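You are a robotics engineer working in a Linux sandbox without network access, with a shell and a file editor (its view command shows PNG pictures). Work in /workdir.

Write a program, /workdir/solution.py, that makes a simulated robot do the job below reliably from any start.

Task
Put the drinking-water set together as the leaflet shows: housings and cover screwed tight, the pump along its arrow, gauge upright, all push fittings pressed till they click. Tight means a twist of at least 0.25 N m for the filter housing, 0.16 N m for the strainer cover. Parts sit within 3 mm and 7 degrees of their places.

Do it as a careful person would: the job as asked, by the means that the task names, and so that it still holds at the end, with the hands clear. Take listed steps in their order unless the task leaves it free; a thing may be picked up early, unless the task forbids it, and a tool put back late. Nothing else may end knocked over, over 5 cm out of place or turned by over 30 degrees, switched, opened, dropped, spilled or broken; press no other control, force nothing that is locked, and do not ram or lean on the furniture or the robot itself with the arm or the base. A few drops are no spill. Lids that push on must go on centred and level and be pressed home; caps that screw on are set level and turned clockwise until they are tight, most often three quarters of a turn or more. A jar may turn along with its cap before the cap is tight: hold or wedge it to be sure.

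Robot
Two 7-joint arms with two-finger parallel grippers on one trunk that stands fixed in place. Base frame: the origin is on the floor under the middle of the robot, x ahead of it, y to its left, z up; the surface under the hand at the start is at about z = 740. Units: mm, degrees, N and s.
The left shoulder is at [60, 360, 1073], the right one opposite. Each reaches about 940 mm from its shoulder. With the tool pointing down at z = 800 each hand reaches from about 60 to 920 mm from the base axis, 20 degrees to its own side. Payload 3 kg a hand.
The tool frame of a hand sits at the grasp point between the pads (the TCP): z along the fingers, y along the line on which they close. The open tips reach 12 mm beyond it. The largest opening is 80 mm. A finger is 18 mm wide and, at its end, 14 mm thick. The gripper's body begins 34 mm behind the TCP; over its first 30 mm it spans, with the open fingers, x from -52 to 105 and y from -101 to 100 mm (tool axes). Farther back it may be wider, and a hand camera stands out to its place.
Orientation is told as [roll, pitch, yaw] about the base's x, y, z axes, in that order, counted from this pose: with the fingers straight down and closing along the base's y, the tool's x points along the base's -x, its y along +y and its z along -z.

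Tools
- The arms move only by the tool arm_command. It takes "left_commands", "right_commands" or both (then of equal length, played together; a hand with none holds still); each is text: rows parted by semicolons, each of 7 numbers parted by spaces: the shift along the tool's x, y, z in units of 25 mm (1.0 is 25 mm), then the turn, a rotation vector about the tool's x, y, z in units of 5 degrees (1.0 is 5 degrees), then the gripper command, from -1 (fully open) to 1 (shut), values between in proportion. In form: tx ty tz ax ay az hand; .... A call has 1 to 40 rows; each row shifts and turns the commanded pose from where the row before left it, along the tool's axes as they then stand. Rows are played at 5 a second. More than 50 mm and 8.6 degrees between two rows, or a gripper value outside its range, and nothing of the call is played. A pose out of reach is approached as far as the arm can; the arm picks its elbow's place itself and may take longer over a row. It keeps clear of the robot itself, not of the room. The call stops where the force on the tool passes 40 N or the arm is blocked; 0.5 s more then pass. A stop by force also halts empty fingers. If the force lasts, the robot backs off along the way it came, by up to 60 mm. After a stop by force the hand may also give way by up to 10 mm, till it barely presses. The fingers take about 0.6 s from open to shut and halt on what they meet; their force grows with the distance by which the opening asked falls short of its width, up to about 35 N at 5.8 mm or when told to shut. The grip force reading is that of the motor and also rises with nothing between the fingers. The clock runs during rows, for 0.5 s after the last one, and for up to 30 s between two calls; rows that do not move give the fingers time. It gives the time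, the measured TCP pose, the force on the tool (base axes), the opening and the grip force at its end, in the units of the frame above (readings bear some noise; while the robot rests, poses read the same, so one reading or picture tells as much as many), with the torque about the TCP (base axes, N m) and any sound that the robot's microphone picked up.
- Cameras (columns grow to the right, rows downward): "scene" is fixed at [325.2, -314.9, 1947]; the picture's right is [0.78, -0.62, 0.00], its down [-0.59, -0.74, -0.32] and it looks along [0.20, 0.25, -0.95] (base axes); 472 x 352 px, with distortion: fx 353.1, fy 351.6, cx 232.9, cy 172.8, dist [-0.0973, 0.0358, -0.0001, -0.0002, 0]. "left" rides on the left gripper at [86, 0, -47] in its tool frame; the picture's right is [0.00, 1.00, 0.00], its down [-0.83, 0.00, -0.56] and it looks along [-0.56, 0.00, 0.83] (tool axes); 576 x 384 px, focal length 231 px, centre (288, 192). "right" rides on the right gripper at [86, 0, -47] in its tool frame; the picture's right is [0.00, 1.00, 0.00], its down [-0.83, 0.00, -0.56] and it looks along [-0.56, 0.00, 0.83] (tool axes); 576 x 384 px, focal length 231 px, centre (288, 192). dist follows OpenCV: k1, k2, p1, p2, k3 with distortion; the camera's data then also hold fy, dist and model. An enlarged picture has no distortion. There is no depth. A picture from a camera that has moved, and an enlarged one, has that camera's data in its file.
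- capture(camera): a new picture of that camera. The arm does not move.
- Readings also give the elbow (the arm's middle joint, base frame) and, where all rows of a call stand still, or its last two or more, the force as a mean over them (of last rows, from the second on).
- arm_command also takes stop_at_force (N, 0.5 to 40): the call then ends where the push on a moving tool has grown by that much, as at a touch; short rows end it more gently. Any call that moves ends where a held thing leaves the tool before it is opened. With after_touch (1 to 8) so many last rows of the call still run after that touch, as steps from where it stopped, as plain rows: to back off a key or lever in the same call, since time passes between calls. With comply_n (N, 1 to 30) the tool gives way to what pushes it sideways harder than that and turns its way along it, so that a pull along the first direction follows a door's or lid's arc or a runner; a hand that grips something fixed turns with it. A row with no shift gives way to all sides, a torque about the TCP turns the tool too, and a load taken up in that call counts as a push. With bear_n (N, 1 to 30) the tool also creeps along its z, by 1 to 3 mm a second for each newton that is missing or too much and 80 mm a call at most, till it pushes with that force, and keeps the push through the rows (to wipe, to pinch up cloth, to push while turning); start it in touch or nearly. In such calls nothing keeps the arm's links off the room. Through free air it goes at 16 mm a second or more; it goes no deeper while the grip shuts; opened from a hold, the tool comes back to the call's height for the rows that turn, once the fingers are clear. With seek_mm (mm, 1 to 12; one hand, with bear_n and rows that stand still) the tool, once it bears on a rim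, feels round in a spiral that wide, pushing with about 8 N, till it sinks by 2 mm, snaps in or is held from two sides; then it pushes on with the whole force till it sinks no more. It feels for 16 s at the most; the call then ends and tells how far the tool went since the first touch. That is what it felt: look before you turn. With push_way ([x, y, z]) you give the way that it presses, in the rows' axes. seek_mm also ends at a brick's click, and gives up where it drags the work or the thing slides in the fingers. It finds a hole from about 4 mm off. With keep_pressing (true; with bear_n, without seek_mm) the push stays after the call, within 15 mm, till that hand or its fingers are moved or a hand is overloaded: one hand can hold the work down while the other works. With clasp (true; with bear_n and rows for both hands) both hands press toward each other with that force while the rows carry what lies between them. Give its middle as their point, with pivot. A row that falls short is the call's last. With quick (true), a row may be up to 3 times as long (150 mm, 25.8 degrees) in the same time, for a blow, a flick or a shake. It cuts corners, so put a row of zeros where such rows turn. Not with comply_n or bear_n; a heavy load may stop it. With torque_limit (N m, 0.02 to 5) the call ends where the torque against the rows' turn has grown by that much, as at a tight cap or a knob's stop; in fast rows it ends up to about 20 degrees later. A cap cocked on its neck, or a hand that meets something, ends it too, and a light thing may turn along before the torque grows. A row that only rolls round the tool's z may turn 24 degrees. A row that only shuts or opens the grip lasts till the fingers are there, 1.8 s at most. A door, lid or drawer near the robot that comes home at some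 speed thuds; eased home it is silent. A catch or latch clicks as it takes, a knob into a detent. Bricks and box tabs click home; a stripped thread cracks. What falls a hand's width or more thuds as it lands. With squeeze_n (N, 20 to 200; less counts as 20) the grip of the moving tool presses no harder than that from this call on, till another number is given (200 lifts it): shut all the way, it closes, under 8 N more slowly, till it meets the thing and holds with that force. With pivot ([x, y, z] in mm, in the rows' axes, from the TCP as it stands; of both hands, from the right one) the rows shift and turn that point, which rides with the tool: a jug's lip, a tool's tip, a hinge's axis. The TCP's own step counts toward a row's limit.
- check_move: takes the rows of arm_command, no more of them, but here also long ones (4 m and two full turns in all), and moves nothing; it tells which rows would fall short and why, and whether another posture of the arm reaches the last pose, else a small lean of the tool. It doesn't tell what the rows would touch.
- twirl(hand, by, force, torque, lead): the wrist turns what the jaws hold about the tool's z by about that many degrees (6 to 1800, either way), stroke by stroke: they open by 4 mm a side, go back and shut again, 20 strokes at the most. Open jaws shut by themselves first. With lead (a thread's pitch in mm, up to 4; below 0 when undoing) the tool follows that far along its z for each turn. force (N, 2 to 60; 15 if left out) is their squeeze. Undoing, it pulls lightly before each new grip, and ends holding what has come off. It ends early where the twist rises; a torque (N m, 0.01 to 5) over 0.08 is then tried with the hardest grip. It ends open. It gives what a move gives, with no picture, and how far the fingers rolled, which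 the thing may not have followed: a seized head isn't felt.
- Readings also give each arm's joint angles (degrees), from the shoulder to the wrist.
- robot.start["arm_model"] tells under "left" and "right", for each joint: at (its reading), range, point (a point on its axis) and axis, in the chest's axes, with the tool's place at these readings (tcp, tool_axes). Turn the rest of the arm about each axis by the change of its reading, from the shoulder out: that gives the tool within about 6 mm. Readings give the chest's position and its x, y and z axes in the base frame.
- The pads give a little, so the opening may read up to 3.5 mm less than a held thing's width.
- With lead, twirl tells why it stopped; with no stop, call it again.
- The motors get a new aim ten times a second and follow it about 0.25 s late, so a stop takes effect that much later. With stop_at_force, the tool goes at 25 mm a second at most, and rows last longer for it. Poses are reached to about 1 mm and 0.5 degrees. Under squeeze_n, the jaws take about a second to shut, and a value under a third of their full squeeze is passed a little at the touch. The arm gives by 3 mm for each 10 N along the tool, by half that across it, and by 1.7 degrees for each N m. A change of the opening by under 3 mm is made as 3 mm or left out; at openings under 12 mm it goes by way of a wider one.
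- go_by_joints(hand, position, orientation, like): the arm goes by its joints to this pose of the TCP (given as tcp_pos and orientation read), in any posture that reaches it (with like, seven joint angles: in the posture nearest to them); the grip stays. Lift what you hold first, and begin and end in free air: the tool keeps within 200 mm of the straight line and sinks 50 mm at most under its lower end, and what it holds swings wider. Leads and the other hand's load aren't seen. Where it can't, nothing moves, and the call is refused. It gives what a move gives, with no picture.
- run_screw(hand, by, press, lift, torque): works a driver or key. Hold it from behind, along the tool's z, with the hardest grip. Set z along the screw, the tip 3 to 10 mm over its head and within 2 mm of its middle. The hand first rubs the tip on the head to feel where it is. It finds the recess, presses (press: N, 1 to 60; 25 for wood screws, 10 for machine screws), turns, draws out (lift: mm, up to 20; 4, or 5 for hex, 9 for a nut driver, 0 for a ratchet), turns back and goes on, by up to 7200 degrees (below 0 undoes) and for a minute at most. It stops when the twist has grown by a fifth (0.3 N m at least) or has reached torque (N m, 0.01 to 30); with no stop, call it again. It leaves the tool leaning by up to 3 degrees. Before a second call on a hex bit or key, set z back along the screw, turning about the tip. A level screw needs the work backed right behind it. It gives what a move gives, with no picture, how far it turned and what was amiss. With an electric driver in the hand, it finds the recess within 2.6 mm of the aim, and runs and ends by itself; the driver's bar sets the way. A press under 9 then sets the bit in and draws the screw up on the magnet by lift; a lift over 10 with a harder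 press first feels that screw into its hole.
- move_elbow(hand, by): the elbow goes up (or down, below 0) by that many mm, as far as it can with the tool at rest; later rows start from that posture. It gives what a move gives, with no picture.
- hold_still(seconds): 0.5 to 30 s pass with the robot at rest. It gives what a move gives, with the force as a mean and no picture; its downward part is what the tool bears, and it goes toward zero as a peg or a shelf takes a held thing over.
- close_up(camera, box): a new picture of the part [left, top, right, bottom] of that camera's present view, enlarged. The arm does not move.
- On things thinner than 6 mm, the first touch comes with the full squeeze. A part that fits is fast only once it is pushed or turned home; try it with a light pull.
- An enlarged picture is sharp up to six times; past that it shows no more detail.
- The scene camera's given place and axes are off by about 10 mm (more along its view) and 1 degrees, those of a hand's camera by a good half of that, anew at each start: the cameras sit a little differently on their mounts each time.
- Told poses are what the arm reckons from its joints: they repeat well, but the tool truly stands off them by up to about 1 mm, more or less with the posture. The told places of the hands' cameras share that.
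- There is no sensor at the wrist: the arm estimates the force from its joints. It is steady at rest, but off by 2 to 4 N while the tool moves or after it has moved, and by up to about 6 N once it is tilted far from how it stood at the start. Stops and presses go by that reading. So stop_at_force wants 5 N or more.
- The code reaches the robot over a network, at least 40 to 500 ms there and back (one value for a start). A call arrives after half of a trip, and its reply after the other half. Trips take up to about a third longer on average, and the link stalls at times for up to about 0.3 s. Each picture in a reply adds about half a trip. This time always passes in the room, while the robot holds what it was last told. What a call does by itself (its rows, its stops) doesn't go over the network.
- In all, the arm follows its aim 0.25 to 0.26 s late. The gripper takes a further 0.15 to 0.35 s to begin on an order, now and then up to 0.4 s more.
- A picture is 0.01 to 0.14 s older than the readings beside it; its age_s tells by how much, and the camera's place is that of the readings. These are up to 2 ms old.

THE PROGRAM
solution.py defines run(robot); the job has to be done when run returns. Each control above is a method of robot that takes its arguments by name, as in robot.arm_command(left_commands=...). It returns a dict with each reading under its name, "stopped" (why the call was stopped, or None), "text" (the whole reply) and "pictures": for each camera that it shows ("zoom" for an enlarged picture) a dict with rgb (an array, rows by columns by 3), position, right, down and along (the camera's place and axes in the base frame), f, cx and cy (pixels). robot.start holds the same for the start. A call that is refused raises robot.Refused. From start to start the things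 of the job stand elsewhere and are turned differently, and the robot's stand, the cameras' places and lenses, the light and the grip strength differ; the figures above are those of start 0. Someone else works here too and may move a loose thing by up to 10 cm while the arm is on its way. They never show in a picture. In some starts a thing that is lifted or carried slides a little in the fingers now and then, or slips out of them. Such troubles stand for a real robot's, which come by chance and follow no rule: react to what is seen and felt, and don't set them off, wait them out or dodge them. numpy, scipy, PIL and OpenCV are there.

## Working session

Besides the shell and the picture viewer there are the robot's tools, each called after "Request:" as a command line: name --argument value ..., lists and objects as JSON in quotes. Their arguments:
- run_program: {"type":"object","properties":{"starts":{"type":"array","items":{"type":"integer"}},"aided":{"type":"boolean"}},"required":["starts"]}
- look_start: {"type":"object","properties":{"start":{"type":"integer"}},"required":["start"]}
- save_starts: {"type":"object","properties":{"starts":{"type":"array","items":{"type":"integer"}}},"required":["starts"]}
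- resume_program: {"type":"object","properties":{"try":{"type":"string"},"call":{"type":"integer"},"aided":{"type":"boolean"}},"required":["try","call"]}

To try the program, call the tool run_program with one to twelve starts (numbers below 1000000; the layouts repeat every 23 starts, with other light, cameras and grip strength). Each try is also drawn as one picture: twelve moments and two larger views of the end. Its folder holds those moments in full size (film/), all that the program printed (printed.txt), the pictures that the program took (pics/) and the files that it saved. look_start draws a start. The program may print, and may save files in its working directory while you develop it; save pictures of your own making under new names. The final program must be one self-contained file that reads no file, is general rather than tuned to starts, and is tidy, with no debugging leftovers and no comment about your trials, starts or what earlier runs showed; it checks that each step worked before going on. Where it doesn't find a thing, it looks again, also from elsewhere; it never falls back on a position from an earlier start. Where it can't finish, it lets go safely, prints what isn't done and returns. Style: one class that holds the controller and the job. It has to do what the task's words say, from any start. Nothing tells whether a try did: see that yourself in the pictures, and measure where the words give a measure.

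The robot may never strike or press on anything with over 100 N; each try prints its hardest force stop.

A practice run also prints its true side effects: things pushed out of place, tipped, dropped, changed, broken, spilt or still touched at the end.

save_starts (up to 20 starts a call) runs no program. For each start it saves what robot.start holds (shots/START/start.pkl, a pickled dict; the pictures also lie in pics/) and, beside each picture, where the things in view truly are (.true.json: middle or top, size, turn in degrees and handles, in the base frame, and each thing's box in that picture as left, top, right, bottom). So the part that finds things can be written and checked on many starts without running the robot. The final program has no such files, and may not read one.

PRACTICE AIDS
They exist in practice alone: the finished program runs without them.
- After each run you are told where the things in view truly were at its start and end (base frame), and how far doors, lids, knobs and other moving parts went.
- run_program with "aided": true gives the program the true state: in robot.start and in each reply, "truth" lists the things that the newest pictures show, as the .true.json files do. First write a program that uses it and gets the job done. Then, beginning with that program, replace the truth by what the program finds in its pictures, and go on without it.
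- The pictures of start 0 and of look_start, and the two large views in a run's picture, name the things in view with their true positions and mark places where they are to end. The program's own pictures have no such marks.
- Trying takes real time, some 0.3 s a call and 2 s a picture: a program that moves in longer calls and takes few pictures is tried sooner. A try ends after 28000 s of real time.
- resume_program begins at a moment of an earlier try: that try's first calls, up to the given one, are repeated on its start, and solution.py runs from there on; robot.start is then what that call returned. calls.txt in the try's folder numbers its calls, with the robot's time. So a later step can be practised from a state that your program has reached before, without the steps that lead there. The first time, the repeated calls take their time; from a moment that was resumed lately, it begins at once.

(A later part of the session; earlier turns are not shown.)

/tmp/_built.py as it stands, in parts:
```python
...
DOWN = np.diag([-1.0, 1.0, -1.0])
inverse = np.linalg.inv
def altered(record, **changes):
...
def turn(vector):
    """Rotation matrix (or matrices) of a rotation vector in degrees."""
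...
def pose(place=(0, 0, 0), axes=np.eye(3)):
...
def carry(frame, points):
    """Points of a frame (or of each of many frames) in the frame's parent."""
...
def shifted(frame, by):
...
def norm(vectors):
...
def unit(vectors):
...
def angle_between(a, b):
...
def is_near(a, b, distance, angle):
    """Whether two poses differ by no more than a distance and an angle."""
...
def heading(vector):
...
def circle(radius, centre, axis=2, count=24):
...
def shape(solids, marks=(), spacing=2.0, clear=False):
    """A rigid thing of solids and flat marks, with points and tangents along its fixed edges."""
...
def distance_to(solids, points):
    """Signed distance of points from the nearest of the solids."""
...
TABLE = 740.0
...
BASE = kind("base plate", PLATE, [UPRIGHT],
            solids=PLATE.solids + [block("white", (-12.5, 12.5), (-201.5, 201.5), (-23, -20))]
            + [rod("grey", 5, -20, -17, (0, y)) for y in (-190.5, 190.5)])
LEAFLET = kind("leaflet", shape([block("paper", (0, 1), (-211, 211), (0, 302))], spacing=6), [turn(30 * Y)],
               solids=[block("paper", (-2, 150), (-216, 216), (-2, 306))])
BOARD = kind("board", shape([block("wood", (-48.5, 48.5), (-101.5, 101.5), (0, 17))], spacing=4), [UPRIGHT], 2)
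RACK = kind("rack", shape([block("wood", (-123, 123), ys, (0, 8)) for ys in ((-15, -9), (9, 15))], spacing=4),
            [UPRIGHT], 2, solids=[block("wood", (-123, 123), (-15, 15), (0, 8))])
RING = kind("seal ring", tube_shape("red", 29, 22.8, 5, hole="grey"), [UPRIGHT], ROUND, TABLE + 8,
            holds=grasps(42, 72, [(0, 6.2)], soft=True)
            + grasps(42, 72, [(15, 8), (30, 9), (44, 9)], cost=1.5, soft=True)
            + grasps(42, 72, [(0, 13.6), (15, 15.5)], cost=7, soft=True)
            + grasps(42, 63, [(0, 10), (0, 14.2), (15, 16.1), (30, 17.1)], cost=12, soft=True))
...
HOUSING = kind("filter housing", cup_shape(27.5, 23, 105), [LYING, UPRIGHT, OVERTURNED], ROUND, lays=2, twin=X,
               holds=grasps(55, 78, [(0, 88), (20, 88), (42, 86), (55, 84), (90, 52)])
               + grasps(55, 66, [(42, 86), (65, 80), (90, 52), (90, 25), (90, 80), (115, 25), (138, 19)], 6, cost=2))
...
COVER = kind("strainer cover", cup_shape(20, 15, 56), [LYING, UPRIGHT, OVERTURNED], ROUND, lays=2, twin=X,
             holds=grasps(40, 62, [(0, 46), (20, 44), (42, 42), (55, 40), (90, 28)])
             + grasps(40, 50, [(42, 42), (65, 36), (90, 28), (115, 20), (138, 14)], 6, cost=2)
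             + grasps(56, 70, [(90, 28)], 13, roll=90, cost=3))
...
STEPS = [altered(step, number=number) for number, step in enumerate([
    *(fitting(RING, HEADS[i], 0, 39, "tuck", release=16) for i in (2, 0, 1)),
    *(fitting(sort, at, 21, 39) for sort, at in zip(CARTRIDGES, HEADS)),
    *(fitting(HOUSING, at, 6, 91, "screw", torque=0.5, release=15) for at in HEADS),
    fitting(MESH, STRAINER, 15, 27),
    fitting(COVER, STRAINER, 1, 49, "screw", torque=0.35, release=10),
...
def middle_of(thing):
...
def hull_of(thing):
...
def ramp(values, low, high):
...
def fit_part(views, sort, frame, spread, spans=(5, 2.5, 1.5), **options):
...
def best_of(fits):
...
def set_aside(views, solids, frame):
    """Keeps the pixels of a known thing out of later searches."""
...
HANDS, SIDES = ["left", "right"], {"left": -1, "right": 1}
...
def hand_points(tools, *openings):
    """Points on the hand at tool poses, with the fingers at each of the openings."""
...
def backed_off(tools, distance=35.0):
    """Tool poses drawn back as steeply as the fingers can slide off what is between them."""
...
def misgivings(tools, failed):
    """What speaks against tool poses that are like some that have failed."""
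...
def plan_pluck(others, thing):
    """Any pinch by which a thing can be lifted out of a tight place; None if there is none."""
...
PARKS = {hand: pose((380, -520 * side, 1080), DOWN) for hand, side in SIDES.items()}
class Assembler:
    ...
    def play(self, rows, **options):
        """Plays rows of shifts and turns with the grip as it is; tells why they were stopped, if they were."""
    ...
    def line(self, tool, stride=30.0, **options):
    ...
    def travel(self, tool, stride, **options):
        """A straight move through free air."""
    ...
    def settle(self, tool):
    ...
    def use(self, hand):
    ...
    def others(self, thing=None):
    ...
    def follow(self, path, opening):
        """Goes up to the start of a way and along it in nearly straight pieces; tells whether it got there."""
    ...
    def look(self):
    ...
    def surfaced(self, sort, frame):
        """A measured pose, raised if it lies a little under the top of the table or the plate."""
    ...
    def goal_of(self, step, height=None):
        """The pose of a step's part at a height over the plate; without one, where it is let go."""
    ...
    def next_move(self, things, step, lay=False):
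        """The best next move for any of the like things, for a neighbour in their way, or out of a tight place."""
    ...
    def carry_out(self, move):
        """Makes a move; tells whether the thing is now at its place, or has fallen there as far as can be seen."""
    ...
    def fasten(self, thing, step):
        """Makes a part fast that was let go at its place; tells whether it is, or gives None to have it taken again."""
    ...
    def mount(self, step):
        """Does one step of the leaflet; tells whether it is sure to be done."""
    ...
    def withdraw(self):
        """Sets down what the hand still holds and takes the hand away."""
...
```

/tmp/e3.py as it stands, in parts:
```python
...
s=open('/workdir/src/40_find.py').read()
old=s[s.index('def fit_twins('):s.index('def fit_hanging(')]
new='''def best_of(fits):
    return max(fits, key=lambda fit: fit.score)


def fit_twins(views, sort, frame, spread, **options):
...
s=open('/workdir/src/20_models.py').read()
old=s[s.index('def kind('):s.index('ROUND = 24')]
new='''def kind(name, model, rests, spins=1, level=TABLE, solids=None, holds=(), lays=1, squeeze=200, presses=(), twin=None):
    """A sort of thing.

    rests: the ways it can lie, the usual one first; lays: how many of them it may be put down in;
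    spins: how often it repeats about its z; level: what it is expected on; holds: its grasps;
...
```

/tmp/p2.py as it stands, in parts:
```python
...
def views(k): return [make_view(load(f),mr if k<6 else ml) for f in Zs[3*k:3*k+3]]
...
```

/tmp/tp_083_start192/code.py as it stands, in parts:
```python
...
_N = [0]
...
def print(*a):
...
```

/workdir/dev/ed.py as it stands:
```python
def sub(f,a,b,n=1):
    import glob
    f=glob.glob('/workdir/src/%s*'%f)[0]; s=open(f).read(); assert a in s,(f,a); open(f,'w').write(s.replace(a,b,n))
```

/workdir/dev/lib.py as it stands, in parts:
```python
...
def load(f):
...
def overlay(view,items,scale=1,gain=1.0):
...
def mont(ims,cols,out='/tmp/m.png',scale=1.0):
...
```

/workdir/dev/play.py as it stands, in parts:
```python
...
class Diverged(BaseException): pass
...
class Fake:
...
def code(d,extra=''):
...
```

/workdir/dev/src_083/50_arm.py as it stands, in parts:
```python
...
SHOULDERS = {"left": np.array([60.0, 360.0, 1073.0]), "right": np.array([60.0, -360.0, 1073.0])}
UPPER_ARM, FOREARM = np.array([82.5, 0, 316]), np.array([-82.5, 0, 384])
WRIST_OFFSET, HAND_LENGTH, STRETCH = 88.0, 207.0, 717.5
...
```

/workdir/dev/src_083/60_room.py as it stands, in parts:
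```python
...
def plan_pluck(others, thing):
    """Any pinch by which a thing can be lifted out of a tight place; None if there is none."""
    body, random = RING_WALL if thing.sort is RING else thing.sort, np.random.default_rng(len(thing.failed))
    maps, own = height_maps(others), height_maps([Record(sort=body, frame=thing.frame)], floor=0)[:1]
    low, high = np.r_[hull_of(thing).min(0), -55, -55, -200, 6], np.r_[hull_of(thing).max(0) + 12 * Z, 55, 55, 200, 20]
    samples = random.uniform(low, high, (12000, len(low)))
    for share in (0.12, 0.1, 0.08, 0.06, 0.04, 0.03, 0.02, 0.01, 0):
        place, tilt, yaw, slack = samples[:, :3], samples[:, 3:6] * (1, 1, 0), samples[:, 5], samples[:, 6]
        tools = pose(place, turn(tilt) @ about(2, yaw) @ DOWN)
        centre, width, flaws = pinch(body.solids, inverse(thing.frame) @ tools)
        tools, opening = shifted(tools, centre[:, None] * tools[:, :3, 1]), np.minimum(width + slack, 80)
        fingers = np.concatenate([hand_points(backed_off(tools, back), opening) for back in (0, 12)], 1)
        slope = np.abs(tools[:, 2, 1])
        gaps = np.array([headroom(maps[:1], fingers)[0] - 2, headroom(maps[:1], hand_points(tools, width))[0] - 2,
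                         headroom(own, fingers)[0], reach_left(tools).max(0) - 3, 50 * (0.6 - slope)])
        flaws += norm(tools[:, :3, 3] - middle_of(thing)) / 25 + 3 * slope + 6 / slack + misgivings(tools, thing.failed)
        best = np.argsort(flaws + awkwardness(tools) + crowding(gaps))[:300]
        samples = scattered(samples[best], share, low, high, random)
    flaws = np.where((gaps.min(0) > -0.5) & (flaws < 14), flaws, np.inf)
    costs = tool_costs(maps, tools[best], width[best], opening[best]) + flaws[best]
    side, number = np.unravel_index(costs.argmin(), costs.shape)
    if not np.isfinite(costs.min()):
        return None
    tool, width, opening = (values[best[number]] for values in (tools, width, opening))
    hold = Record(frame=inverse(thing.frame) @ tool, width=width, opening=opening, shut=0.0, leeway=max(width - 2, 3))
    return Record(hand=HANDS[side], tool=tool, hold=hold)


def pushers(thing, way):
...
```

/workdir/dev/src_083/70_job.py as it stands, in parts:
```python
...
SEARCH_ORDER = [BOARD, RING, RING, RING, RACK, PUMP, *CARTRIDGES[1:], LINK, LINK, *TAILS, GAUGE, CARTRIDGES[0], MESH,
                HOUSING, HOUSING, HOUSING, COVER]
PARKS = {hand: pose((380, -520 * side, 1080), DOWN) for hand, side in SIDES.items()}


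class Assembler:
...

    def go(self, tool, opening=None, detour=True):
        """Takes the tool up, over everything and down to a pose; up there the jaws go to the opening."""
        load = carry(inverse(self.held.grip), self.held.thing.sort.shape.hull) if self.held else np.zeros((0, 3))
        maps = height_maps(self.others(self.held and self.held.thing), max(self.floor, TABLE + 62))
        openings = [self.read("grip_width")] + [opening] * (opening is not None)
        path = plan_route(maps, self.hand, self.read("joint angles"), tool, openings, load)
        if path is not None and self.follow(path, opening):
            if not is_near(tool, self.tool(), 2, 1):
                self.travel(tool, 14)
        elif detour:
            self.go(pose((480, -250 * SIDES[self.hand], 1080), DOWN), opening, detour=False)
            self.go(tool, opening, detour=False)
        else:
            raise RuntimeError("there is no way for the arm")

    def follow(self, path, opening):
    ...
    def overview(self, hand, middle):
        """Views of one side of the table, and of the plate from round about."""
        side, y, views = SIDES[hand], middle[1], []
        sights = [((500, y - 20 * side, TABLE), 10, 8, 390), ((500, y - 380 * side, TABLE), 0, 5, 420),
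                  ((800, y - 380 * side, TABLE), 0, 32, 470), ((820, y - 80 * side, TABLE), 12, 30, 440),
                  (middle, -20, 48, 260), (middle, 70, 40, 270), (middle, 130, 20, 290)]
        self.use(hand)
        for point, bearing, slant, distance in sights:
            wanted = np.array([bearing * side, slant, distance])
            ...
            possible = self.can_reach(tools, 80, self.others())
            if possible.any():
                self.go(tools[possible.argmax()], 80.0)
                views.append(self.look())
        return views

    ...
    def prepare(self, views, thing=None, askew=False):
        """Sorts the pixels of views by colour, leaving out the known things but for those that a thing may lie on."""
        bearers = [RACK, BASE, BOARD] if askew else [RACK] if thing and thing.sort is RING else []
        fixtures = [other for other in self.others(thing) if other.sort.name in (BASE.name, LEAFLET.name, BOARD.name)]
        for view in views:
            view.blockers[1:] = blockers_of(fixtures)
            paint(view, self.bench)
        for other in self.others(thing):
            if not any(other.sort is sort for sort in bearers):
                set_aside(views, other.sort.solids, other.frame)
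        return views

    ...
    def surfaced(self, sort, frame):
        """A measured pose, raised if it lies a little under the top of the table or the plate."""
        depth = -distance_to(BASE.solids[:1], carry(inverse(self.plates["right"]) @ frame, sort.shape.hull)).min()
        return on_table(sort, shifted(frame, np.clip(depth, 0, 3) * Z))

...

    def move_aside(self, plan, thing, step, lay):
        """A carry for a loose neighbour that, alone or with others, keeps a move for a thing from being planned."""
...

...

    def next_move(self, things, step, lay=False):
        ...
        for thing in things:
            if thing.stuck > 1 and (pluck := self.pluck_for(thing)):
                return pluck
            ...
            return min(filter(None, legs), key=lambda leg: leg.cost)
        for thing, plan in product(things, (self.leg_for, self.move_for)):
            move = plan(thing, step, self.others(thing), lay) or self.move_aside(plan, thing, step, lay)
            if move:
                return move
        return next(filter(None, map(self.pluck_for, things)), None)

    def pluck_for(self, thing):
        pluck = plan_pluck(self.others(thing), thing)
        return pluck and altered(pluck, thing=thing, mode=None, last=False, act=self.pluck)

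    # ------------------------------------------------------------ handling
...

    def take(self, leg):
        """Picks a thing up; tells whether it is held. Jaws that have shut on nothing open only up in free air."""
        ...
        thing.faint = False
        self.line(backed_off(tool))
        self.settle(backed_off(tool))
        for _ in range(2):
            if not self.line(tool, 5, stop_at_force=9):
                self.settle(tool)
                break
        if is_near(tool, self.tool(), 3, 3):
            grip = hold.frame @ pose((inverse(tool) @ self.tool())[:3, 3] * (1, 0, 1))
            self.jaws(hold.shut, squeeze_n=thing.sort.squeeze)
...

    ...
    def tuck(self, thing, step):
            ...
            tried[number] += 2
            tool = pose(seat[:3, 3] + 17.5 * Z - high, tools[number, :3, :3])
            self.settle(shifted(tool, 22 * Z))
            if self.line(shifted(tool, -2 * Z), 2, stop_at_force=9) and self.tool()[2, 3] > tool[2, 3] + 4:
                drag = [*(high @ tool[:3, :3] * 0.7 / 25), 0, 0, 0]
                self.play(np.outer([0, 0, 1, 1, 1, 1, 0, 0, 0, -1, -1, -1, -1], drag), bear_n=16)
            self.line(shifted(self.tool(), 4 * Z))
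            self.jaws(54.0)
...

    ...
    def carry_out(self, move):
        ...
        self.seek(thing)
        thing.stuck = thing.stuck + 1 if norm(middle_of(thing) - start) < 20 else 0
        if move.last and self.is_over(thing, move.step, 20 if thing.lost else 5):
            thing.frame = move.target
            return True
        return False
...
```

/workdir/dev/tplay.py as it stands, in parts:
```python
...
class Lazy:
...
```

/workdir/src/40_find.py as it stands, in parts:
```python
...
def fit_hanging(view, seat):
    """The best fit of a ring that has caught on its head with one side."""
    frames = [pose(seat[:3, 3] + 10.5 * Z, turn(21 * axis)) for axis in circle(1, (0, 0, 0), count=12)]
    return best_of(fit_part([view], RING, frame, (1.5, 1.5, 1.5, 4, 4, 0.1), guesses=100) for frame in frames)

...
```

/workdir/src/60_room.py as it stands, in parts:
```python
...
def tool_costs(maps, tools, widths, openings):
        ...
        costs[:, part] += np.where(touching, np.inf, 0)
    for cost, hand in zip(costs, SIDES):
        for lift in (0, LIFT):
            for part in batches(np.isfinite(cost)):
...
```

```bash
cd /workdir && cat runs/083_start195/printed.txt | head; grep -n "tuck False" runs/083_start195/replay.txt; n=$(grep -n "tuck False" runs/083_start195/replay.txt | head -1 | cut -d: -f1); sed -n $((n-32)),$((n+16))p runs/083_start195/replay.txt | cut -c1-200; ls /tmp/tp_083_start195 2>/dev/null | wc -l
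```

```text
looking for the seal ring
seal ring: put on, but not seen or felt to be home
seal ring: in place
seal ring: in place
white cartridge: in place
black cartridge: in place
orange cartridge: in place
filter housing: in place
filter housing: in place
filter housing: in place
74:    < tuck False
    filter housing [522.8 231.6 767.5] ax[ 86. -51.   0.] yaw-31
    filter housing [ 901.4 -333.5  770.9] ax[-55. -84.   0.] yaw-125
    strainer cover [541.8 -43.8 760.3] ax[13. 99. -0.] yaw-96
> mount t=49 c=32 0 seal ring
  > bring t=49 c=32 seal ring right 15h>15h mode 32 cost 9.9 last True from [502.2 307.7 745.9] ax[ -0.   0. 100.] yaw-21 to [ 711.2 -187.8  780.3] ax[  0.   0. 100.] yaw-105
      fit pic16  score 0.87 [-0.1 -1.5  1.9  0.   0.3 -0.1]
      . arm_command {'squeeze_n': 200} c=44 t=97.0 tcp [501.7 306.6 763.4] F [-0.6  0.2  0.7] w 34.4 heard None rolled None STOP None
    < take True [502.1 306.1 747.8] ax[  0.   0. 100.] yaw-21 w 34.4
    fit pic17  score 0.60 [ 1.   2.  -0.5 -0.2  1.  -0.1]
    fit pic17  score 0.61 [ 1.4  1.9 -0.9 -0.8  1.5 -0.1]
    fit pic17  score 0.61 [-6.5  1.9 -0.8 -0.8  1.6  0.1]
    fit pic17  score 0.61 [ 9.3  1.9 -1.1 -0.7  1.5 -0.2]
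    fit pic17 plate score 0.65 [-1.3  1.1 -0.3 -0.  -0.   0.1]
      < lower True off [ 1.1  0.1 -2.5] F [ 1.9 -0.7  3.4]
    < slip_on off [-1.1  0.  -4.5] w 49.7
  < bring True
    > tuck t=116 c=57 
      fit pic18  score 0.31 [-2.9  0.   0.8  0.   0.2 -0. ]
      hanging 0.78 high at -9
      . arm_command {'stop_at_force': 9} c=65 t=124.0 tcp [ 708.4 -186.2  800.8] F [-0.9  1.   3. ] w 46.6 heard None rolled None STOP the force on the tool changed by as much as was 
      . arm_command {'bear_n': 16} c=66 t=127.2 tcp [ 710.9 -186.   801. ] F [-0.7  0.2 13.3] w 46.6 heard None rolled None STOP None
      fit pic19  score 0.28 [ 1.3 -0.9  1.5  0.3  0.4 -0. ]
      hanging 0.52 high at 16
      . arm_command {'stop_at_force': 9} c=78 t=143.5 tcp [ 708.5 -186.2  784.1] F [-1.   0.2  0.8] w 46.6 heard None rolled None STOP the force on the tool changed by as much as was 
      fit pic20  score 0.20 [-1.7  0.9  0.7  0.  -0.  -0. ]
      hanging 0.33 high at 47
      . arm_command {'stop_at_force': 9} c=90 t=161.4 tcp [ 709.7 -186.8  784.4] F [-0.7 -0.5  2.3] w 46.6 heard None rolled None STOP the force on the tool changed by as much as was 
      fit pic21  score 0.25 [ 1.1 -1.2  1.2  0.   0.4 -0. ]
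      hanging 0.45 high at 31
      . arm_command {'stop_at_force': 9} c=102 t=180.0 tcp [ 709.2 -187.9  783.7] F [-1.9  0.8  0.8] w 46.6 heard None rolled None STOP the force on the tool changed by as much as was 
      fit pic22  score 0.19 [-1.8  0.3  1.1 -0.2 -0.2  0. ]
      hanging 0.33 high at 55
    < tuck False
    > seek t=184 c=106 seal ring
looking for the seal ring
      > look_round t=184 c=106 [ 709.9 -186.6  740. ]
      match seal ring None
      match seal ring None
      match seal ring None
      match seal ring None
      match seal ring None
      match seal ring None
      > look_round t=239 c=141 [ 709.9 -186.6  740. ]
      match seal ring 0.64 0.45 True [ 710.4 -189.9  778.3] ax[-27. -40.  87.] yaw-119
      match seal ring 0.62 0.45 True [ 710.4 -189.9  778.2] ax[-27. -40.  87.] yaw-160
      match seal ring 0.63 0.45 True [ 710.4 -189.9  778.2] ax[-27. -40.  87.] yaw-59
    < seek False [ 710.4 -189.9  778.5] ax[-27. -40.  87.] yaw-119
  < fasten False [-0.8 -2.2 14.1]
< mount False
390
```

```bash
cd /workdir && cat > dev/mkhang.py <<'E'
import sys,pickle,os; sys.path.insert(0,'/workdir/dev')
from tplay import *
d=sys.argv[1]
g=code('/workdir/dev/src_083'); out=[]; old=g['fit_hanging']; g['print']=lambda *a: None
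def fh(v,seat): out.append((v,seat)); return old(v,seat)
g['fit_hanging']=fh
om=g['Assembler'].mount
def m(s,step):
    if step.number>2: raise Diverged('done')
    return om(s,step)
g['Assembler'].mount=m
try: g['run'](Fake(Lazy(d,99999)))
except Diverged as e: print(d,e,len(out))
os.makedirs('/tmp/hang',exist_ok=True); pickle.dump(out,open('/tmp/hang/%s.pkl'%d,'wb'))
E
export OMP_NUM_THREADS=1 OPENBLAS_NUM_THREADS=1; time (for n in 195 192 185 186 188 189 190 191 193 194; do echo 083_start$n; done | xargs -P2 -n1 python3 dev/mkhang.py)
```

```text
083_start195 done 7
083_start185 done 4
083_start186 done 3
083_start188 done 3
083_start189 done 3
083_start191 done 3
083_start190 done 4
083_start194 done 3
083_start193 done 4
real	5m23.231s
user	10m6.372s
sys	0m15.784s
```

```bash
cd /workdir && cat > /tmp/h.py <<'E'
import sys; sys.path.insert(0,'/workdir/dev')
from lib import *
ims=[]
for f in sorted(glob.glob('/tmp/hang/*.pkl')):
    for v,seat in pickle.load(open(f,'rb')):
        flat=fit_part([v], RING, seat, (1.5, 1.5, 1.5, 1, 1, 0.1)); s='%s flat %.2f'%(f[-7:-4],flat.score); fs=[]
        for h,t in ((10.5,21),(14,29)):
            frames = [pose(seat[:3, 3] + h * Z, turn(t * axis)) for axis in circle(1, (0, 0, 0), count=12)]
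            r=best_of(fit_part([v], RING, frame, (1.5, 1.5, 1.5, 4, 4, 0.1), guesses=100) for frame in frames); fs.append(r)
            high=unit(-r.frame[:3,2]*(1,1,0)); pts=carry(r.frame,RING.shape.hull)-seat[:3,3]
            s+=' | %.2f tilt %.0f at %4.0f z%.1f edge %.1f top %.1f'%(r.score,angle_between(r.frame[:3,2],Z),heading(high),r.frame[2,3]-seat[2,3],(pts@high).max(),pts[:,2].max())
        print(s)
        if '195' in f and len(ims)<6: ims.append(overlay(v,[(RING.shape,best_of(fs+[flat]).frame)]))
mont(ims,3,scale=.75)
E
python3 /tmp/h.py
```

```text
185 flat 0.33 | 0.73 tilt 18 at  -36 z10.8 edge 27.4 top 24.7 | 0.72 tilt 19 at  -36 z11.3 edge 27.6 top 25.3
185 flat 0.70 | 0.47 tilt 23 at   35 z9.8 edge 24.0 top 25.6 | 0.44 tilt 25 at   29 z12.0 edge 22.7 top 28.9
185 flat 0.70 | 0.45 tilt 24 at  -57 z10.7 edge 24.7 top 26.9 | 0.44 tilt 26 at  -55 z11.2 edge 24.1 top 28.2
185 flat 0.69 | 0.51 tilt 15 at   93 z10.3 edge 28.6 top 22.7 | 0.45 tilt 28 at -178 z12.9 edge 22.7 top 31.0
186 flat 0.73 | 0.51 tilt 18 at -143 z9.9 edge 28.7 top 23.4 | 0.48 tilt 29 at -172 z12.8 edge 25.2 top 31.1
186 flat 0.62 | 0.44 tilt 20 at  -62 z11.2 edge 25.2 top 26.0 | 0.41 tilt 25 at   -7 z13.8 edge 25.2 top 30.5
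186 flat 0.74 | 0.52 tilt 20 at  156 z10.5 edge 27.7 top 25.2 | 0.50 tilt 23 at  158 z12.3 edge 26.9 top 28.4
188 flat 0.62 | 0.47 tilt 22 at   79 z10.9 edge 27.4 top 26.4 | 0.45 tilt 24 at -163 z12.5 edge 25.3 top 28.9
188 flat 0.64 | 0.46 tilt 22 at  -63 z9.5 edge 26.6 top 24.9 | 0.41 tilt 29 at -120 z13.1 edge 24.2 top 31.5
188 flat 0.66 | 0.46 tilt 22 at  -83 z10.4 edge 24.9 top 25.9 | 0.41 tilt 26 at  -31 z12.2 edge 25.0 top 29.2
189 flat 0.77 | 0.51 tilt 23 at  174 z9.8 edge 26.7 top 25.7 | 0.49 tilt 29 at  177 z11.7 edge 25.0 top 30.1
189 flat 0.65 | 0.46 tilt 23 at   -7 z10.9 edge 26.1 top 26.6 | 0.46 tilt 24 at   -7 z11.5 edge 25.6 top 27.8
189 flat 0.71 | 0.45 tilt 18 at   -7 z9.8 edge 27.6 top 23.6 | 0.42 tilt 26 at -121 z12.1 edge 24.5 top 29.3
190 flat 0.32 | 0.73 tilt 18 at  -26 z10.6 edge 27.3 top 24.1 | 0.72 tilt 18 at  -26 z11.1 edge 27.4 top 24.8
190 flat 0.77 | 0.46 tilt 21 at   67 z9.6 edge 25.4 top 24.5 | 0.43 tilt 25 at   90 z11.2 edge 25.1 top 27.9
190 flat 0.70 | 0.45 tilt 21 at   -9 z11.5 edge 26.3 top 26.7 | 0.44 tilt 24 at  -10 z12.4 edge 25.6 top 28.8
190 flat 0.72 | 0.47 tilt 17 at  -11 z9.7 edge 27.6 top 22.8 | 0.41 tilt 26 at  -57 z11.6 edge 24.8 top 28.6
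191 flat 0.79 | 0.49 tilt 20 at   83 z11.2 edge 26.5 top 25.7 | 0.46 tilt 28 at  180 z13.0 edge 23.9 top 31.2
191 flat 0.76 | 0.48 tilt 16 at  -10 z8.6 edge 27.5 top 21.4 | 0.41 tilt 26 at  -57 z11.4 edge 23.9 top 28.7
191 flat 0.76 | 0.43 tilt 17 at -140 z9.1 edge 26.4 top 22.5 | 0.40 tilt 29 at  -33 z12.7 edge 23.9 top 31.0
192 flat 0.62 | 0.46 tilt 16 at  -25 z8.7 edge 28.8 top 21.5 | 0.43 tilt 26 at   87 z12.4 edge 24.6 top 29.7
192 flat 0.33 | 0.66 tilt 19 at  -30 z10.6 edge 27.1 top 24.8 | 0.64 tilt 22 at  -30 z11.4 edge 26.3 top 27.0
192 flat 0.76 | 0.48 tilt 19 at   63 z9.5 edge 25.7 top 23.8 | 0.43 tilt 24 at   61 z12.7 edge 23.9 top 29.1
193 flat 0.31 | 0.74 tilt 18 at  -34 z10.1 edge 27.6 top 23.8 | 0.52 tilt 19 at  -49 z12.2 edge 27.4 top 26.3
193 flat 0.68 | 0.47 tilt 23 at   65 z10.3 edge 24.0 top 26.1 | 0.41 tilt 25 at   55 z11.4 edge 23.0 top 28.3
193 flat 0.73 | 0.48 tilt 16 at   -5 z9.1 edge 27.2 top 22.0 | 0.42 tilt 26 at  -55 z11.3 edge 24.1 top 28.3
193 flat 0.68 | 0.45 tilt 24 at  -30 z10.2 edge 25.5 top 26.6 | 0.43 tilt 28 at  -31 z12.6 edge 23.9 top 30.5
194 flat 0.76 | 0.44 tilt 23 at   84 z10.5 edge 24.7 top 26.5 | 0.41 tilt 26 at   86 z12.3 edge 23.6 top 29.6
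194 flat 0.65 | 0.46 tilt 22 at -122 z10.5 edge 26.4 top 26.0 | 0.41 tilt 24 at  -14 z12.7 edge 26.8 top 29.1
194 flat 0.86 | 0.53 tilt 21 at   94 z8.9 edge 28.2 top 23.9 | 0.44 tilt 21 at -154 z12.4 edge 27.2 top 27.6
195 flat 0.31 | 0.78 tilt 28 at   -9 z14.4 edge 21.4 top 32.5 | 0.79 tilt 28 at   -9 z14.8 edge 21.3 top 32.9
195 flat 0.28 | 0.52 tilt 27 at   16 z11.5 edge 23.0 top 29.2 | 0.77 tilt 30 at    3 z14.5 edge 19.4 top 33.2
195 flat 0.20 | 0.33 tilt 21 at   47 z10.9 edge 26.5 top 25.9 | 0.29 tilt 31 at    6 z14.2 edge 24.2 top 33.5
195 flat 0.25 | 0.45 tilt 27 at   31 z12.7 edge 25.2 top 30.2 | 0.71 tilt 28 at   25 z14.2 edge 24.7 top 32.3
195 flat 0.19 | 0.33 tilt 18 at   55 z10.5 edge 24.7 top 24.2 | 0.62 tilt 28 at   60 z14.1 edge 21.0 top 32.1
195 flat 0.71 | 0.44 tilt 21 at  -65 z10.6 edge 25.3 top 25.5 | 0.39 tilt 27 at  -30 z13.5 edge 24.3 top 31.2
195 flat 0.76 | 0.49 tilt 17 at  107 z10.0 edge 28.4 top 23.1 | 0.46 tilt 26 at -127 z12.4 edge 25.0 top 29.7
```

View /tmp/m.png

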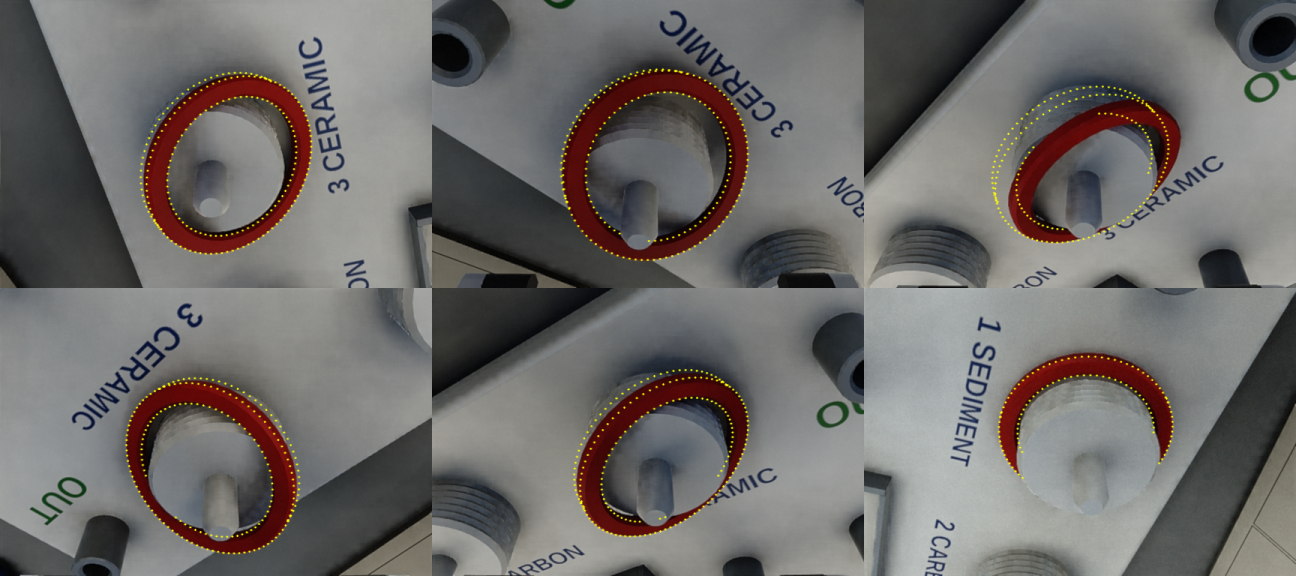

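```bash
cd /workdir && cat > /tmp/e.py <<'E'
import sys; sys.path.insert(0,'/workdir/dev')
from ed import sub
sub('40','''    frames = [pose(seat[:3, 3] + 10.5 * Z, turn(21 * axis)) for axis in circle(1, (0, 0, 0), count=12)]
''','''    frames = [pose(seat[:3, 3] + tilt / 2 * Z, turn(tilt * axis))
              for tilt in (21, 29, 37) for axis in circle(1, (0, 0, 0), count=12)]
''')
sub('50','''UPPER_ARM, FOREARM =''','''PARKS = {hand: pose((380, -520 * side, 1080), DOWN) for hand, side in SIDES.items()}
WAYPOINTS = {hand: pose((480, -250 * side, 1080), DOWN) for hand, side in SIDES.items()}
UPPER_ARM, FOREARM =''')
sub('70','''PARKS = {hand: pose((380, -520 * side, 1080), DOWN) for hand, side in SIDES.items()}
''','')
sub('60','''    for cost, hand in zip(costs, SIDES):
''','''    for cost, hand, parked in zip(costs, HANDS, HANDS[::-1]):
        cost += 8 * ramp(norm((tools - PARKS[parked])[:, :2, 3]), 300, 150)
''')
sub('70','''    def go(self, tool, opening=None, detour=True):
        """Takes the tool up, over everything and down to a pose; up there the jaws go to the opening."""
''','''    def fly(self, tool, opening):
        """Takes the tool up, over everything and down to a pose, if it can; up there the jaws go to the opening."""
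''')
sub('70','''        if path is not None and self.follow(path, opening):
            if not is_near(tool, self.tool(), 2, 1):
                self.travel(tool, 14)
        elif detour:
            self.go(pose((480, -250 * SIDES[self.hand], 1080), DOWN), opening, detour=False)
            self.go(tool, opening, detour=False)
        else:
            raise RuntimeError("there is no way for the arm")
''','''        arrived = path is not None and self.follow(path, opening)
        if arrived and not is_near(tool, self.tool(), 2, 1):
            self.travel(tool, 14)
        return arrived

    def get_to(self, tool, opening=None):
        """Goes to a pose, by a detour if need be; tells whether there was a way."""
        return self.fly(tool, opening) or (self.fly(WAYPOINTS[self.hand], opening) and self.fly(tool, opening))

    def go(self, tool, opening=None):
        if not self.get_to(tool, opening):
            raise RuntimeError("there is no way for the arm")
''')
sub('70','''        if not np.isfinite(costs.min()):
            raise RuntimeError("there is no room for the hand")
        side, number = np.unravel_index(costs.argmin(), costs.shape)
        self.use(HANDS[side])
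        self.go(shifted(tools[number], above * Z), None if self.held else opening)
        return number
''','''        for _ in range(4 if np.isfinite(costs.min()) else 0):
            side, number = np.unravel_index(costs.argmin(), costs.shape)
            self.use(HANDS[side])
            if self.get_to(shifted(tools[number], above * Z), None if self.held else opening):
                return number
            costs[side] += 2 + misgivings(tools, [tools[number]])
        raise RuntimeError("there is no room for the hand")
''')
sub('70','''            if possible.any():
                self.go(tools[possible.argmax()], 80.0)
                views.append(self.look())
''','''            if possible.any() and self.get_to(tools[possible.argmax()], 80.0):
                views.append(self.look())
''')
sub('70','''        """A measured pose, raised if it lies a little under the top of the table or the plate."""
        depth = -distance_to(BASE.solids[:1], carry(inverse(self.plates["right"]) @ frame, sort.shape.hull)).min()
''','''        """A measured pose, raised if it lies a little under the top of what bears it."""
        depth = -min(distance_to(other.sort.solids[:1], carry(inverse(other.frame) @ frame, sort.shape.hull)).min()
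                     for other in self.others() if other.sort.name in BEARERS)
''')
sub('70','''        bearers = [RACK, BASE, BOARD] if askew else [RACK] if thing and thing.sort is RING else []
        fixtures = [other for other in self.others(thing) if other.sort.name in (BASE.name, LEAFLET.name, BOARD.name)]
''','''        bearers = BEARERS if askew else [RACK.name] if thing and thing.sort is RING else []
        fixtures = [other for other in self.others(thing) if other.sort.name in FIXTURES]
''')
sub('70','''            if not any(other.sort is sort for sort in bearers):
''','''            if other.sort.name not in bearers:
''')
sub('70','''                HOUSING, HOUSING, HOUSING, COVER]
''','''                HOUSING, HOUSING, HOUSING, COVER]
FIXTURES, BEARERS = [BASE.name, LEAFLET.name, BOARD.name], [BASE.name, BOARD.name, RACK.name]
''')
sub('70','''        for thing, plan in product(things, (self.leg_for, self.move_for)):
            move = plan(thing, step, self.others(thing), lay) or self.move_aside(plan, thing, step, lay)
            if move:
                return move
        return next(filter(None, map(self.pluck_for, things)), None)

    def pluck_for(self, thing):
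        pluck = plan_pluck(self.others(thing), thing)
        return pluck and altered(pluck, thing=thing, mode=None, last=False, act=self.pluck)
''','''        for plan, thing in product((self.leg_for, self.move_for, self.pluck_for), things):
            move = plan(thing, step, self.others(thing), lay) or self.move_aside(plan, thing, step, lay)
            if move:
                return move
        return None
''')
sub('70','''    def move_aside(self''','''    def pluck_for(self, thing, step, others, lay=False):
        """A lift of a thing out of a tight place, whatever is to be done with it next."""
        pluck = plan_pluck(others, thing)
        return pluck and altered(pluck, thing=thing, mode=None, last=False, act=self.pluck)

    def move_aside(self''')
sub('70','''(pluck := self.pluck_for(thing))''','''(pluck := self.pluck_for(thing, step, self.others(thing)))''')
sub('70','''    def take(self, leg):''','''    def straddle(self, thing, tool):
        """Brings the open fingers down round a thing, beside a flat one till they touch; tells whether they are there."""
        self.line(backed_off(tool))
        self.settle(backed_off(tool))
        for _ in range(2):
            if not self.line(tool, 5, stop_at_force=9):
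                self.settle(tool)
                break
        there = is_near(tool, self.tool(), 3, 3)
        if there and hand_points(tool[None], self.openings[self.hand])[..., 2].min() > hull_of(thing)[:, 2].max() - 5:
            self.line(shifted(tool, -5 * Z), 2, stop_at_force=6)
            return self.tool()[2, 3] < tool[2, 3] + 1
        return there

    def take(self, leg):''')
sub('70','''        self.line(backed_off(tool))
        self.settle(backed_off(tool))
        for _ in range(2):
            if not self.line(tool, 5, stop_at_force=9):
                self.settle(tool)
                break
        if is_near(tool, self.tool(), 3, 3):
''','''        if self.straddle(thing, tool):
''')
sub('70','''            tool = pose(seat[:3, 3] + 17.5 * Z - high, tools[number, :3, :3])
''','''            inward = np.clip(26.5 - ((carry(hanging.frame, RING.shape.hull) - seat[:3, 3]) @ high).max(), 1, 7)
            tool = pose(seat[:3, 3] + 17.5 * Z - inward * high, tools[number, :3, :3])
''')
sub('70','''                drag = [*(high @ tool[:3, :3] * 0.7 / 25), 0, 0, 0]
                self.play(np.outer([0, 0, 1, 1, 1, 1, 0, 0, 0, -1, -1, -1, -1], drag), bear_n=16)
''','''                strokes = np.repeat([0, 0.7, 0, -0.7], [2, round((inward + 1.8) / 0.7), 3, 4])
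                self.play(np.outer(strokes / 25, [*(high @ tool[:3, :3]), 0, 0, 0]), bear_n=16)
''')
sub('70','''        thing.stuck = thing.stuck + 1 if norm(middle_of(thing) - start) < 20 else 0
''','''        thing.stuck = thing.stuck + 1 if norm(middle_of(thing) - start) < 20 else 0
        if thing.stuck > 1:
            thing.failed.append(move.tool)
''')
E
python3 /tmp/e.py; awk 'length>120{print FILENAME": "FNR}' src/*.py; cat dev/mk.py; sed -n 55,68p runs/083_start195/calls.txt | cut -c1-100; ls /tmp/tp_083_start195/*.pkl
```

```text
src/70_job.py: 432
"""mk.py [rundir call] [--until N] : builds a traced solution.py (optionally resuming from a saved state)"""
import sys,glob,pickle,re,os,py_compile
a=sys.argv[1:]; until=99
if '--until' in a: i=a.index('--until'); until=int(a[i+1]); del a[i:i+2]
res=''; exp=''
if '--exp' in a: i=a.index('--exp'); exp=open(a[i+1]).read(); del a[i:i+2]
if a:
    d=glob.glob('/workdir/runs/%s*'%a[0])[0]; st=pickle.load(open(glob.glob(d+'/**/state%04d.pkl'%int(a[1]),recursive=True)[0],'rb')); st['calls']=int(a[1])
    st['first']=sum(1 for n,f,l,loose in st['things'] if not loose)-4
    for h in ('mounts','plates'): st[h]={k:v.tolist() for k,v in st[h].items()}
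    res=pickle.dumps(st,protocol=2) and None
    import numpy as np
    for h in ('mounts','plates'): st[h]={k:np.array(v) for k,v in st[h].items()}
    res=pickle.dumps(st).hex()
src=''.join(open(f).read() for f in sorted(glob.glob('/workdir/src/*.py')))
open('/workdir/solution.py','w').write(src+open('/workdir/dev/trace.py').read()+'RESUME=%r\nUNTIL=%d\n'%(res,until)+exp)
py_compile.compile('/workdir/solution.py',doraise=True)
55 113.7 s arm_command
56 114.9 s arm_command
57 115.7 s arm_command
58 115.8 s close_up
59 117.6 s arm_command
60 118.9 s go_by_joints
61 119.9 s arm_command
62 120.7 s arm_command
63 121.5 s arm_command
64 122.3 s arm_command
65 124.0 s arm_command
66 127.2 s arm_command
67 128.0 s arm_command
68 129.8 s arm_command
/tmp/tp_083_start195/state0032.pkl
/tmp/tp_083_start195/state0149.pkl
/tmp/tp_083_start195/state0177.pkl
/tmp/tp_083_start195/state0226.pkl
/tmp/tp_083_start195/state0252.pkl
/tmp/tp_083_start195/state0273.pkl
/tmp/tp_083_start195/state0300.pkl
/tmp/tp_083_start195/state0370.pkl
/tmp/tp_083_start195/state0432.pkl
/tmp/tp_083_start195/state0540.pkl
/tmp/tp_083_start195/state0563.pkl
/tmp/tp_083_start195/state0715.pkl
/tmp/tp_083_start195/state0749.pkl
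/tmp/tp_083_start195/state0789.pkl
/tmp/tp_083_start195/state0829.pkl
/tmp/tp_083_start195/state0909.pkl
/tmp/tp_083_start195/state0948.pkl
```

```bash
cd /workdir && cat > /tmp/e.py <<'E'
import sys; sys.path.insert(0,'/workdir/dev')
from ed import sub
sub('70','''        """Brings the open fingers down round a thing, beside a flat one till they touch; tells whether they are there."""''','''        """Brings the open fingers down round a thing, beside a flat one till they touch; tells whether it could."""''')
sub('70','''                set_aside(views, sort.solids, hit.frame)
        self.floor = TABLE
''','''                set_aside(views, sort.solids, hit.frame)
        for thing in self.others():
            if thing.loose:
                thing.frame = self.surfaced(thing.sort, thing.frame)
        self.floor = TABLE
''')
E
python3 /tmp/e.py; cp /tmp/tp_083_start195/state0032.pkl runs/083_start195/; cat > /tmp/x.py <<'E'
def experiment(s):
    s.hand='right'; s.openings['right']=72.0; _N[0]=57
    th=min((t for t in s.things if t.sort is RING),key=lambda t:norm(t.frame[:2,3]-(502,307)))
    th.frame=s.goal_of(STEPS[0]); print(s.fasten(th,STEPS[0]))
    th.frame,th.loose=s.goal_of(STEPS[0],0),False
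    RING.holds=RING.holds[8:12]
    print(s.mount(STEPS[1]))
    th=[t for t in s.things if t.sort is RING and t.loose][0]
    s.carry_out(s.next_move([th],STEPS[2],lay=True))
    print(s.mount(STEPS[2])); s.withdraw()
E
python3 dev/mk.py 083_start195 32 --exp /tmp/x.py
```

```text
(no output)
```

Request:
resume_program --try "083_start195" --call 57

```text
start 195: the program ran to its end; ended at 346 s after 160 calls; force stops 3, the hardest at 40 N; side effects: none; picture: runs/084_start195/film.png
truly, at the start (base frame, mm): seal ring middle [503.0, 308.0, 750.0], turned -93.0 degrees; white cartridge middle [697.0, 140.0, 775.0], turned 90.0 degrees; seal ring middle [593.0, 303.0, 750.0], turned -93.0 degrees; black cartridge middle [587.0, 405.0, 775.0], turned -91.0 degrees; seal ring middle [683.0, 299.0, 750.0], turned -93.0 degrees; orange cartridge middle [862.0, 271.0, 775.0], turned -64.0 degrees; strainer mesh middle [793.0, 268.0, 757.0], turned 143.0 degrees; filter housing middle [819.0, -527.0, 768.0], turned 133.0 degrees; filter housing middle [874.0, -377.0, 768.0], turned 56.0 degrees; filter housing middle [569.0, 206.0, 768.0], turned 149.0 degrees; strainer cover middle [546.0, -17.0, 760.0], turned -98.0 degrees; water pump middle [443.0, -103.0, 765.0], turned -28.0 degrees; link pipe middle [473.0, -550.0, 748.0], turned -99.0 degrees; blue hose tail middle [697.0, -347.0, 749.0], turned -87.0 degrees; link pipe middle [471.0, -227.0, 748.0], turned -25.0 degrees; green hose tail middle [720.0, -427.0, 749.0], turned 168.0 degrees
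truly, at the end (base frame, mm): seal ring middle [713.0, -187.0, 766.0], turned 112.0 degrees; white cartridge middle [697.0, 140.0, 775.0], turned 90.0 degrees; seal ring middle [713.0, -101.0, 766.0], turned 104.0 degrees; black cartridge middle [587.0, 405.0, 775.0], turned -91.0 degrees; seal ring middle [711.0, -13.0, 766.0], turned -156.0 degrees; orange cartridge middle [862.0, 271.0, 775.0], turned -64.0 degrees; strainer mesh middle [793.0, 268.0, 757.0], turned 143.0 degrees; filter housing middle [819.0, -527.0, 768.0], turned 133.0 degrees; filter housing middle [874.0, -377.0, 768.0], turned 56.0 degrees; filter housing middle [528.0, 179.0, 768.0], turned -121.0 degrees; strainer cover middle [546.0, -17.0, 760.0], turned -98.0 degrees; water pump middle [443.0, -103.0, 765.0], turned -28.0 degrees; link pipe middle [473.0, -550.0, 748.0], turned -99.0 degrees; blue hose tail middle [697.0, -347.0, 749.0], turned -87.0 degrees; link pipe middle [471.0, -227.0, 748.0], turned -25.0 degrees; green hose tail middle [720.0, -427.0, 749.0], turned 168.0 degrees
True
True
True
cpu 15 calls 217
```

```bash
cd /workdir && grep -v "fit pic" runs/084_start195/trace.txt | sed -n '23,$p' | cut -c1-210
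```

```text
  > bring t=225 c=133 seal ring left 0>0 mode 0 cost 9.5 last True from [682.4 298.  746. ] ax[ -0.   0. 100.] yaw21 to [711.6 -11.8 780.1] ax[  0.   0. 100.] yaw-75
      . arm_command {'squeeze_n': 200} c=145 t=243.3 tcp [682.  297.5 757.1] F [ 0.6 -0.3  1. ] w 34.6 heard None rolled None STOP None
    < take True [682.4 297.9 748.6] ax[ -0.   0. 100.] yaw21 w 34.6
      < lower True off [-0.3 -1.  -2.7] F [-0.3 -1.3  0.6]
    < slip_on off [ 0.6  0.2 -3.1] w 56.2
  < bring True
    > tuck t=261 c=159 
      hanging 0.44 high at -63
    < tuck True
  < fasten True [-0.4 -0.7  0.1]
< mount True
True
> bring t=261 c=160 filter housing left 0>0 mode 8 cost 7.7 last False from [522.8 231.6 767.5] ax[ 86. -51.   0.] yaw-31 to [575.5 153.8 767.5] ax[-87.  50.   0.] yaw150
    . arm_command {'squeeze_n': 200} c=174 t=281.9 tcp [569.4 206.  767.8] F [-1.6 -1.9  0.4] w 54.5 heard None rolled None STOP None
  < take True [524.5 232.5 767.5] ax[ 86. -51.   1.] yaw-35 w 54.5
    . arm_command {'stop_at_force': 7} c=183 t=297.6 tcp [529.2 180.8 767.8] F [-1.7 -0.7  1. ] w 54.5 heard None rolled None STOP the force on the tool changed by as much as was 
  < lower True off [ 0.2 -0.1 -0.1] F [-1.7 -0.7  1. ]
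< bring False
> mount t=302 c=187 2 seal ring
  > bring t=302 c=187 seal ring left 15h>15h mode 3 cost 9.9 last True from [592.4 302.6 746.3] ax[  0.   0. 100.] yaw39 to [711.4 -99.8 780.2] ax[  0.   0. 100.] yaw-0
      . arm_command {'squeeze_n': 200} c=199 t=318.9 tcp [592.1 301.9 759.1] F [-0.9 -2.   1.9] w 36.4 heard None rolled None STOP None
    < take True [592.3 302.6 748.4] ax[ -0.   0. 100.] yaw39 w 36.4
      < lower True off [ 0.2 -0.3 -3.9] F [ 0.1 -0.2  0.6]
    < slip_on off [-0.2 -0.5 -2.6] w 56.0
  < bring True
    > tuck t=338 c=213 
      hanging 0.50 high at 102
    < tuck True
  < fasten True [1.  0.3 0.4]
< mount True
True
cpu 15 calls 217
```

```bash
cd /workdir && sed -n '1,45p' runs/084_start195/trace.txt | cut -c1-210
```

```text
  > tuck t=116 c=57 
    fit pic1  score 0.29 [ 0.8  2.4  0.2  0.1  0.2 -0. ]
    hanging 0.38 high at -0
    . arm_command {'stop_at_force': 9} c=65 t=124.6 tcp [ 704.2 -188.1  800.8] F [-2.2  1.6  2.6] w 46.6 heard None rolled None STOP the force on the tool changed by as much as was 
    . arm_command {'bear_n': 16} c=66 t=125.5 tcp [ 704.2 -188.1  801. ] F [-0.6  0.6  0.6] w 46.6 heard None rolled None STOP the force on the tool passed its limit at 40 N (
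    fit pic2  score 0.24 [-2.8  1.3  0.5  0.1  0.1 -0. ]
    hanging 0.29 high at 92
    . arm_command {'stop_at_force': 9} c=77 t=138.3 tcp [ 712.8 -189.2  801.5] F [0.6 0.1 2.5] w 46.6 heard None rolled None STOP the force on the tool changed by as much as was 
    . arm_command {'bear_n': 16} c=78 t=140.2 tcp [ 713.2 -188.8  801.1] F [0.1 0.4 1.2] w 46.6 heard None rolled None STOP the force on the tool passed its limit at 40 N (
    fit pic3  score 0.29 [ 0.3 -0.6 -1.8  0.   0.2 -0. ]
    hanging 0.40 high at 3
    . arm_command {'stop_at_force': 9} c=90 t=156.9 tcp [ 709.3 -188.4  787.8] F [-0.1  0.1  1.6] w 46.6 heard None rolled None STOP the force on the tool changed by as much as was 
    . arm_command {'bear_n': 16} c=91 t=160.1 tcp [ 713.  -188.4  783.7] F [ 4.9 -0.6 14.7] w 46.3 heard None rolled None STOP None
    fit pic4  score 0.28 [-2.7 -1.7  0.8  0.2 -0.2 -0. ]
    hanging 0.54 high at 36
    . arm_command {'stop_at_force': 9} c=103 t=177.8 tcp [ 706.1 -192.2  796. ] F [-1.2  1.   1.7] w 46.6 heard None rolled None STOP the force on the tool changed by as much as was 
    . arm_command {'bear_n': 16} c=104 t=180.6 tcp [ 710.2 -189.2  793.6] F [-0.3  0.9  0.8] w 46.6 heard None rolled None STOP the force on the tool passed its limit at 40 N (
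    fit pic5  score 0.28 [ 0.8 -2.1 -0.   0.2  0.1 -0. ]
    hanging 0.69 high at 32
    fit pic6  score 0.31 [-1.  -1.2  0.8 -0.3 -0.1  0. ]
    hanging 0.61 high at 55
    . arm_command {'stop_at_force': 9} c=128 t=216.0 tcp [ 709.7 -190.2  795. ] F [-0.5  0.9  1.6] w 46.6 heard None rolled None STOP the force on the tool changed by as much as was 
    . arm_command {'bear_n': 16} c=129 t=219.8 tcp [ 710.7 -189.   780.9] F [-7.2  0.  15.9] w 46.1 heard None rolled None STOP None
    fit pic7  score 0.66 [ 2.6  1.1  0.5 -0.1  0.2 -0. ]
    hanging 0.44 high at -34
  < tuck True
< fasten True [0.1 0.  0. ]
True
> mount t=225 c=133 1 seal ring
  > bring t=225 c=133 seal ring left 0>0 mode 0 cost 9.5 last True from [682.4 298.  746. ] ax[ -0.   0. 100.] yaw21 to [711.6 -11.8 780.1] ax[  0.   0. 100.] yaw-75
      fit pic8  score 0.86 [ 0.  -0.1  0.6  0.  -0.1  0.1]
      . arm_command {'squeeze_n': 200} c=145 t=243.3 tcp [682.  297.5 757.1] F [ 0.6 -0.3  1. ] w 34.6 heard None rolled None STOP None
    < take True [682.4 297.9 748.6] ax[ -0.   0. 100.] yaw21 w 34.6
    fit pic9  score 0.57 [-0.3  0.6  1.1  0.2  1.3  0.2]
    fit pic9  score 0.48 [-4.6  1.3  7.2  0.1  6.8  0.4]
    fit pic9  score 0.59 [-8.5  0.4  1.6  0.5  1.5  0.8]
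    fit pic9  score 0.60 [6.6 0.7 2.  0.7 1.1 1.3]
    fit pic9 plate score 0.55 [-0.4 -0.7  0.1 -0.   0.   0.1]
      < lower True off [-0.3 -1.  -2.7] F [-0.3 -1.3  0.6]
    < slip_on off [ 0.6  0.2 -3.1] w 56.2
  < bring True
    > tuck t=261 c=159 
      fit pic10  score 0.75 [ 0.4  0.4  0.5  0.2 -0.2 -0. ]
      hanging 0.44 high at -63
    < tuck True
```

```bash
cd /workdir && ls runs/084_start195/pics | grep zoom | grep png | head -8; python3 - <<'E'
import sys; sys.path.insert(0,'/workdir/dev')
from lib import *
mont(sorted(glob.glob('/workdir/runs/084_start195/f00[1-6]_*.jpg')),3,scale=.75)
E
```

```text
073_zoom.png
087_zoom.png
101_zoom.png
116_zoom.png
131_zoom.png
144_zoom.png
159_zoom.png
164_zoom.png
```

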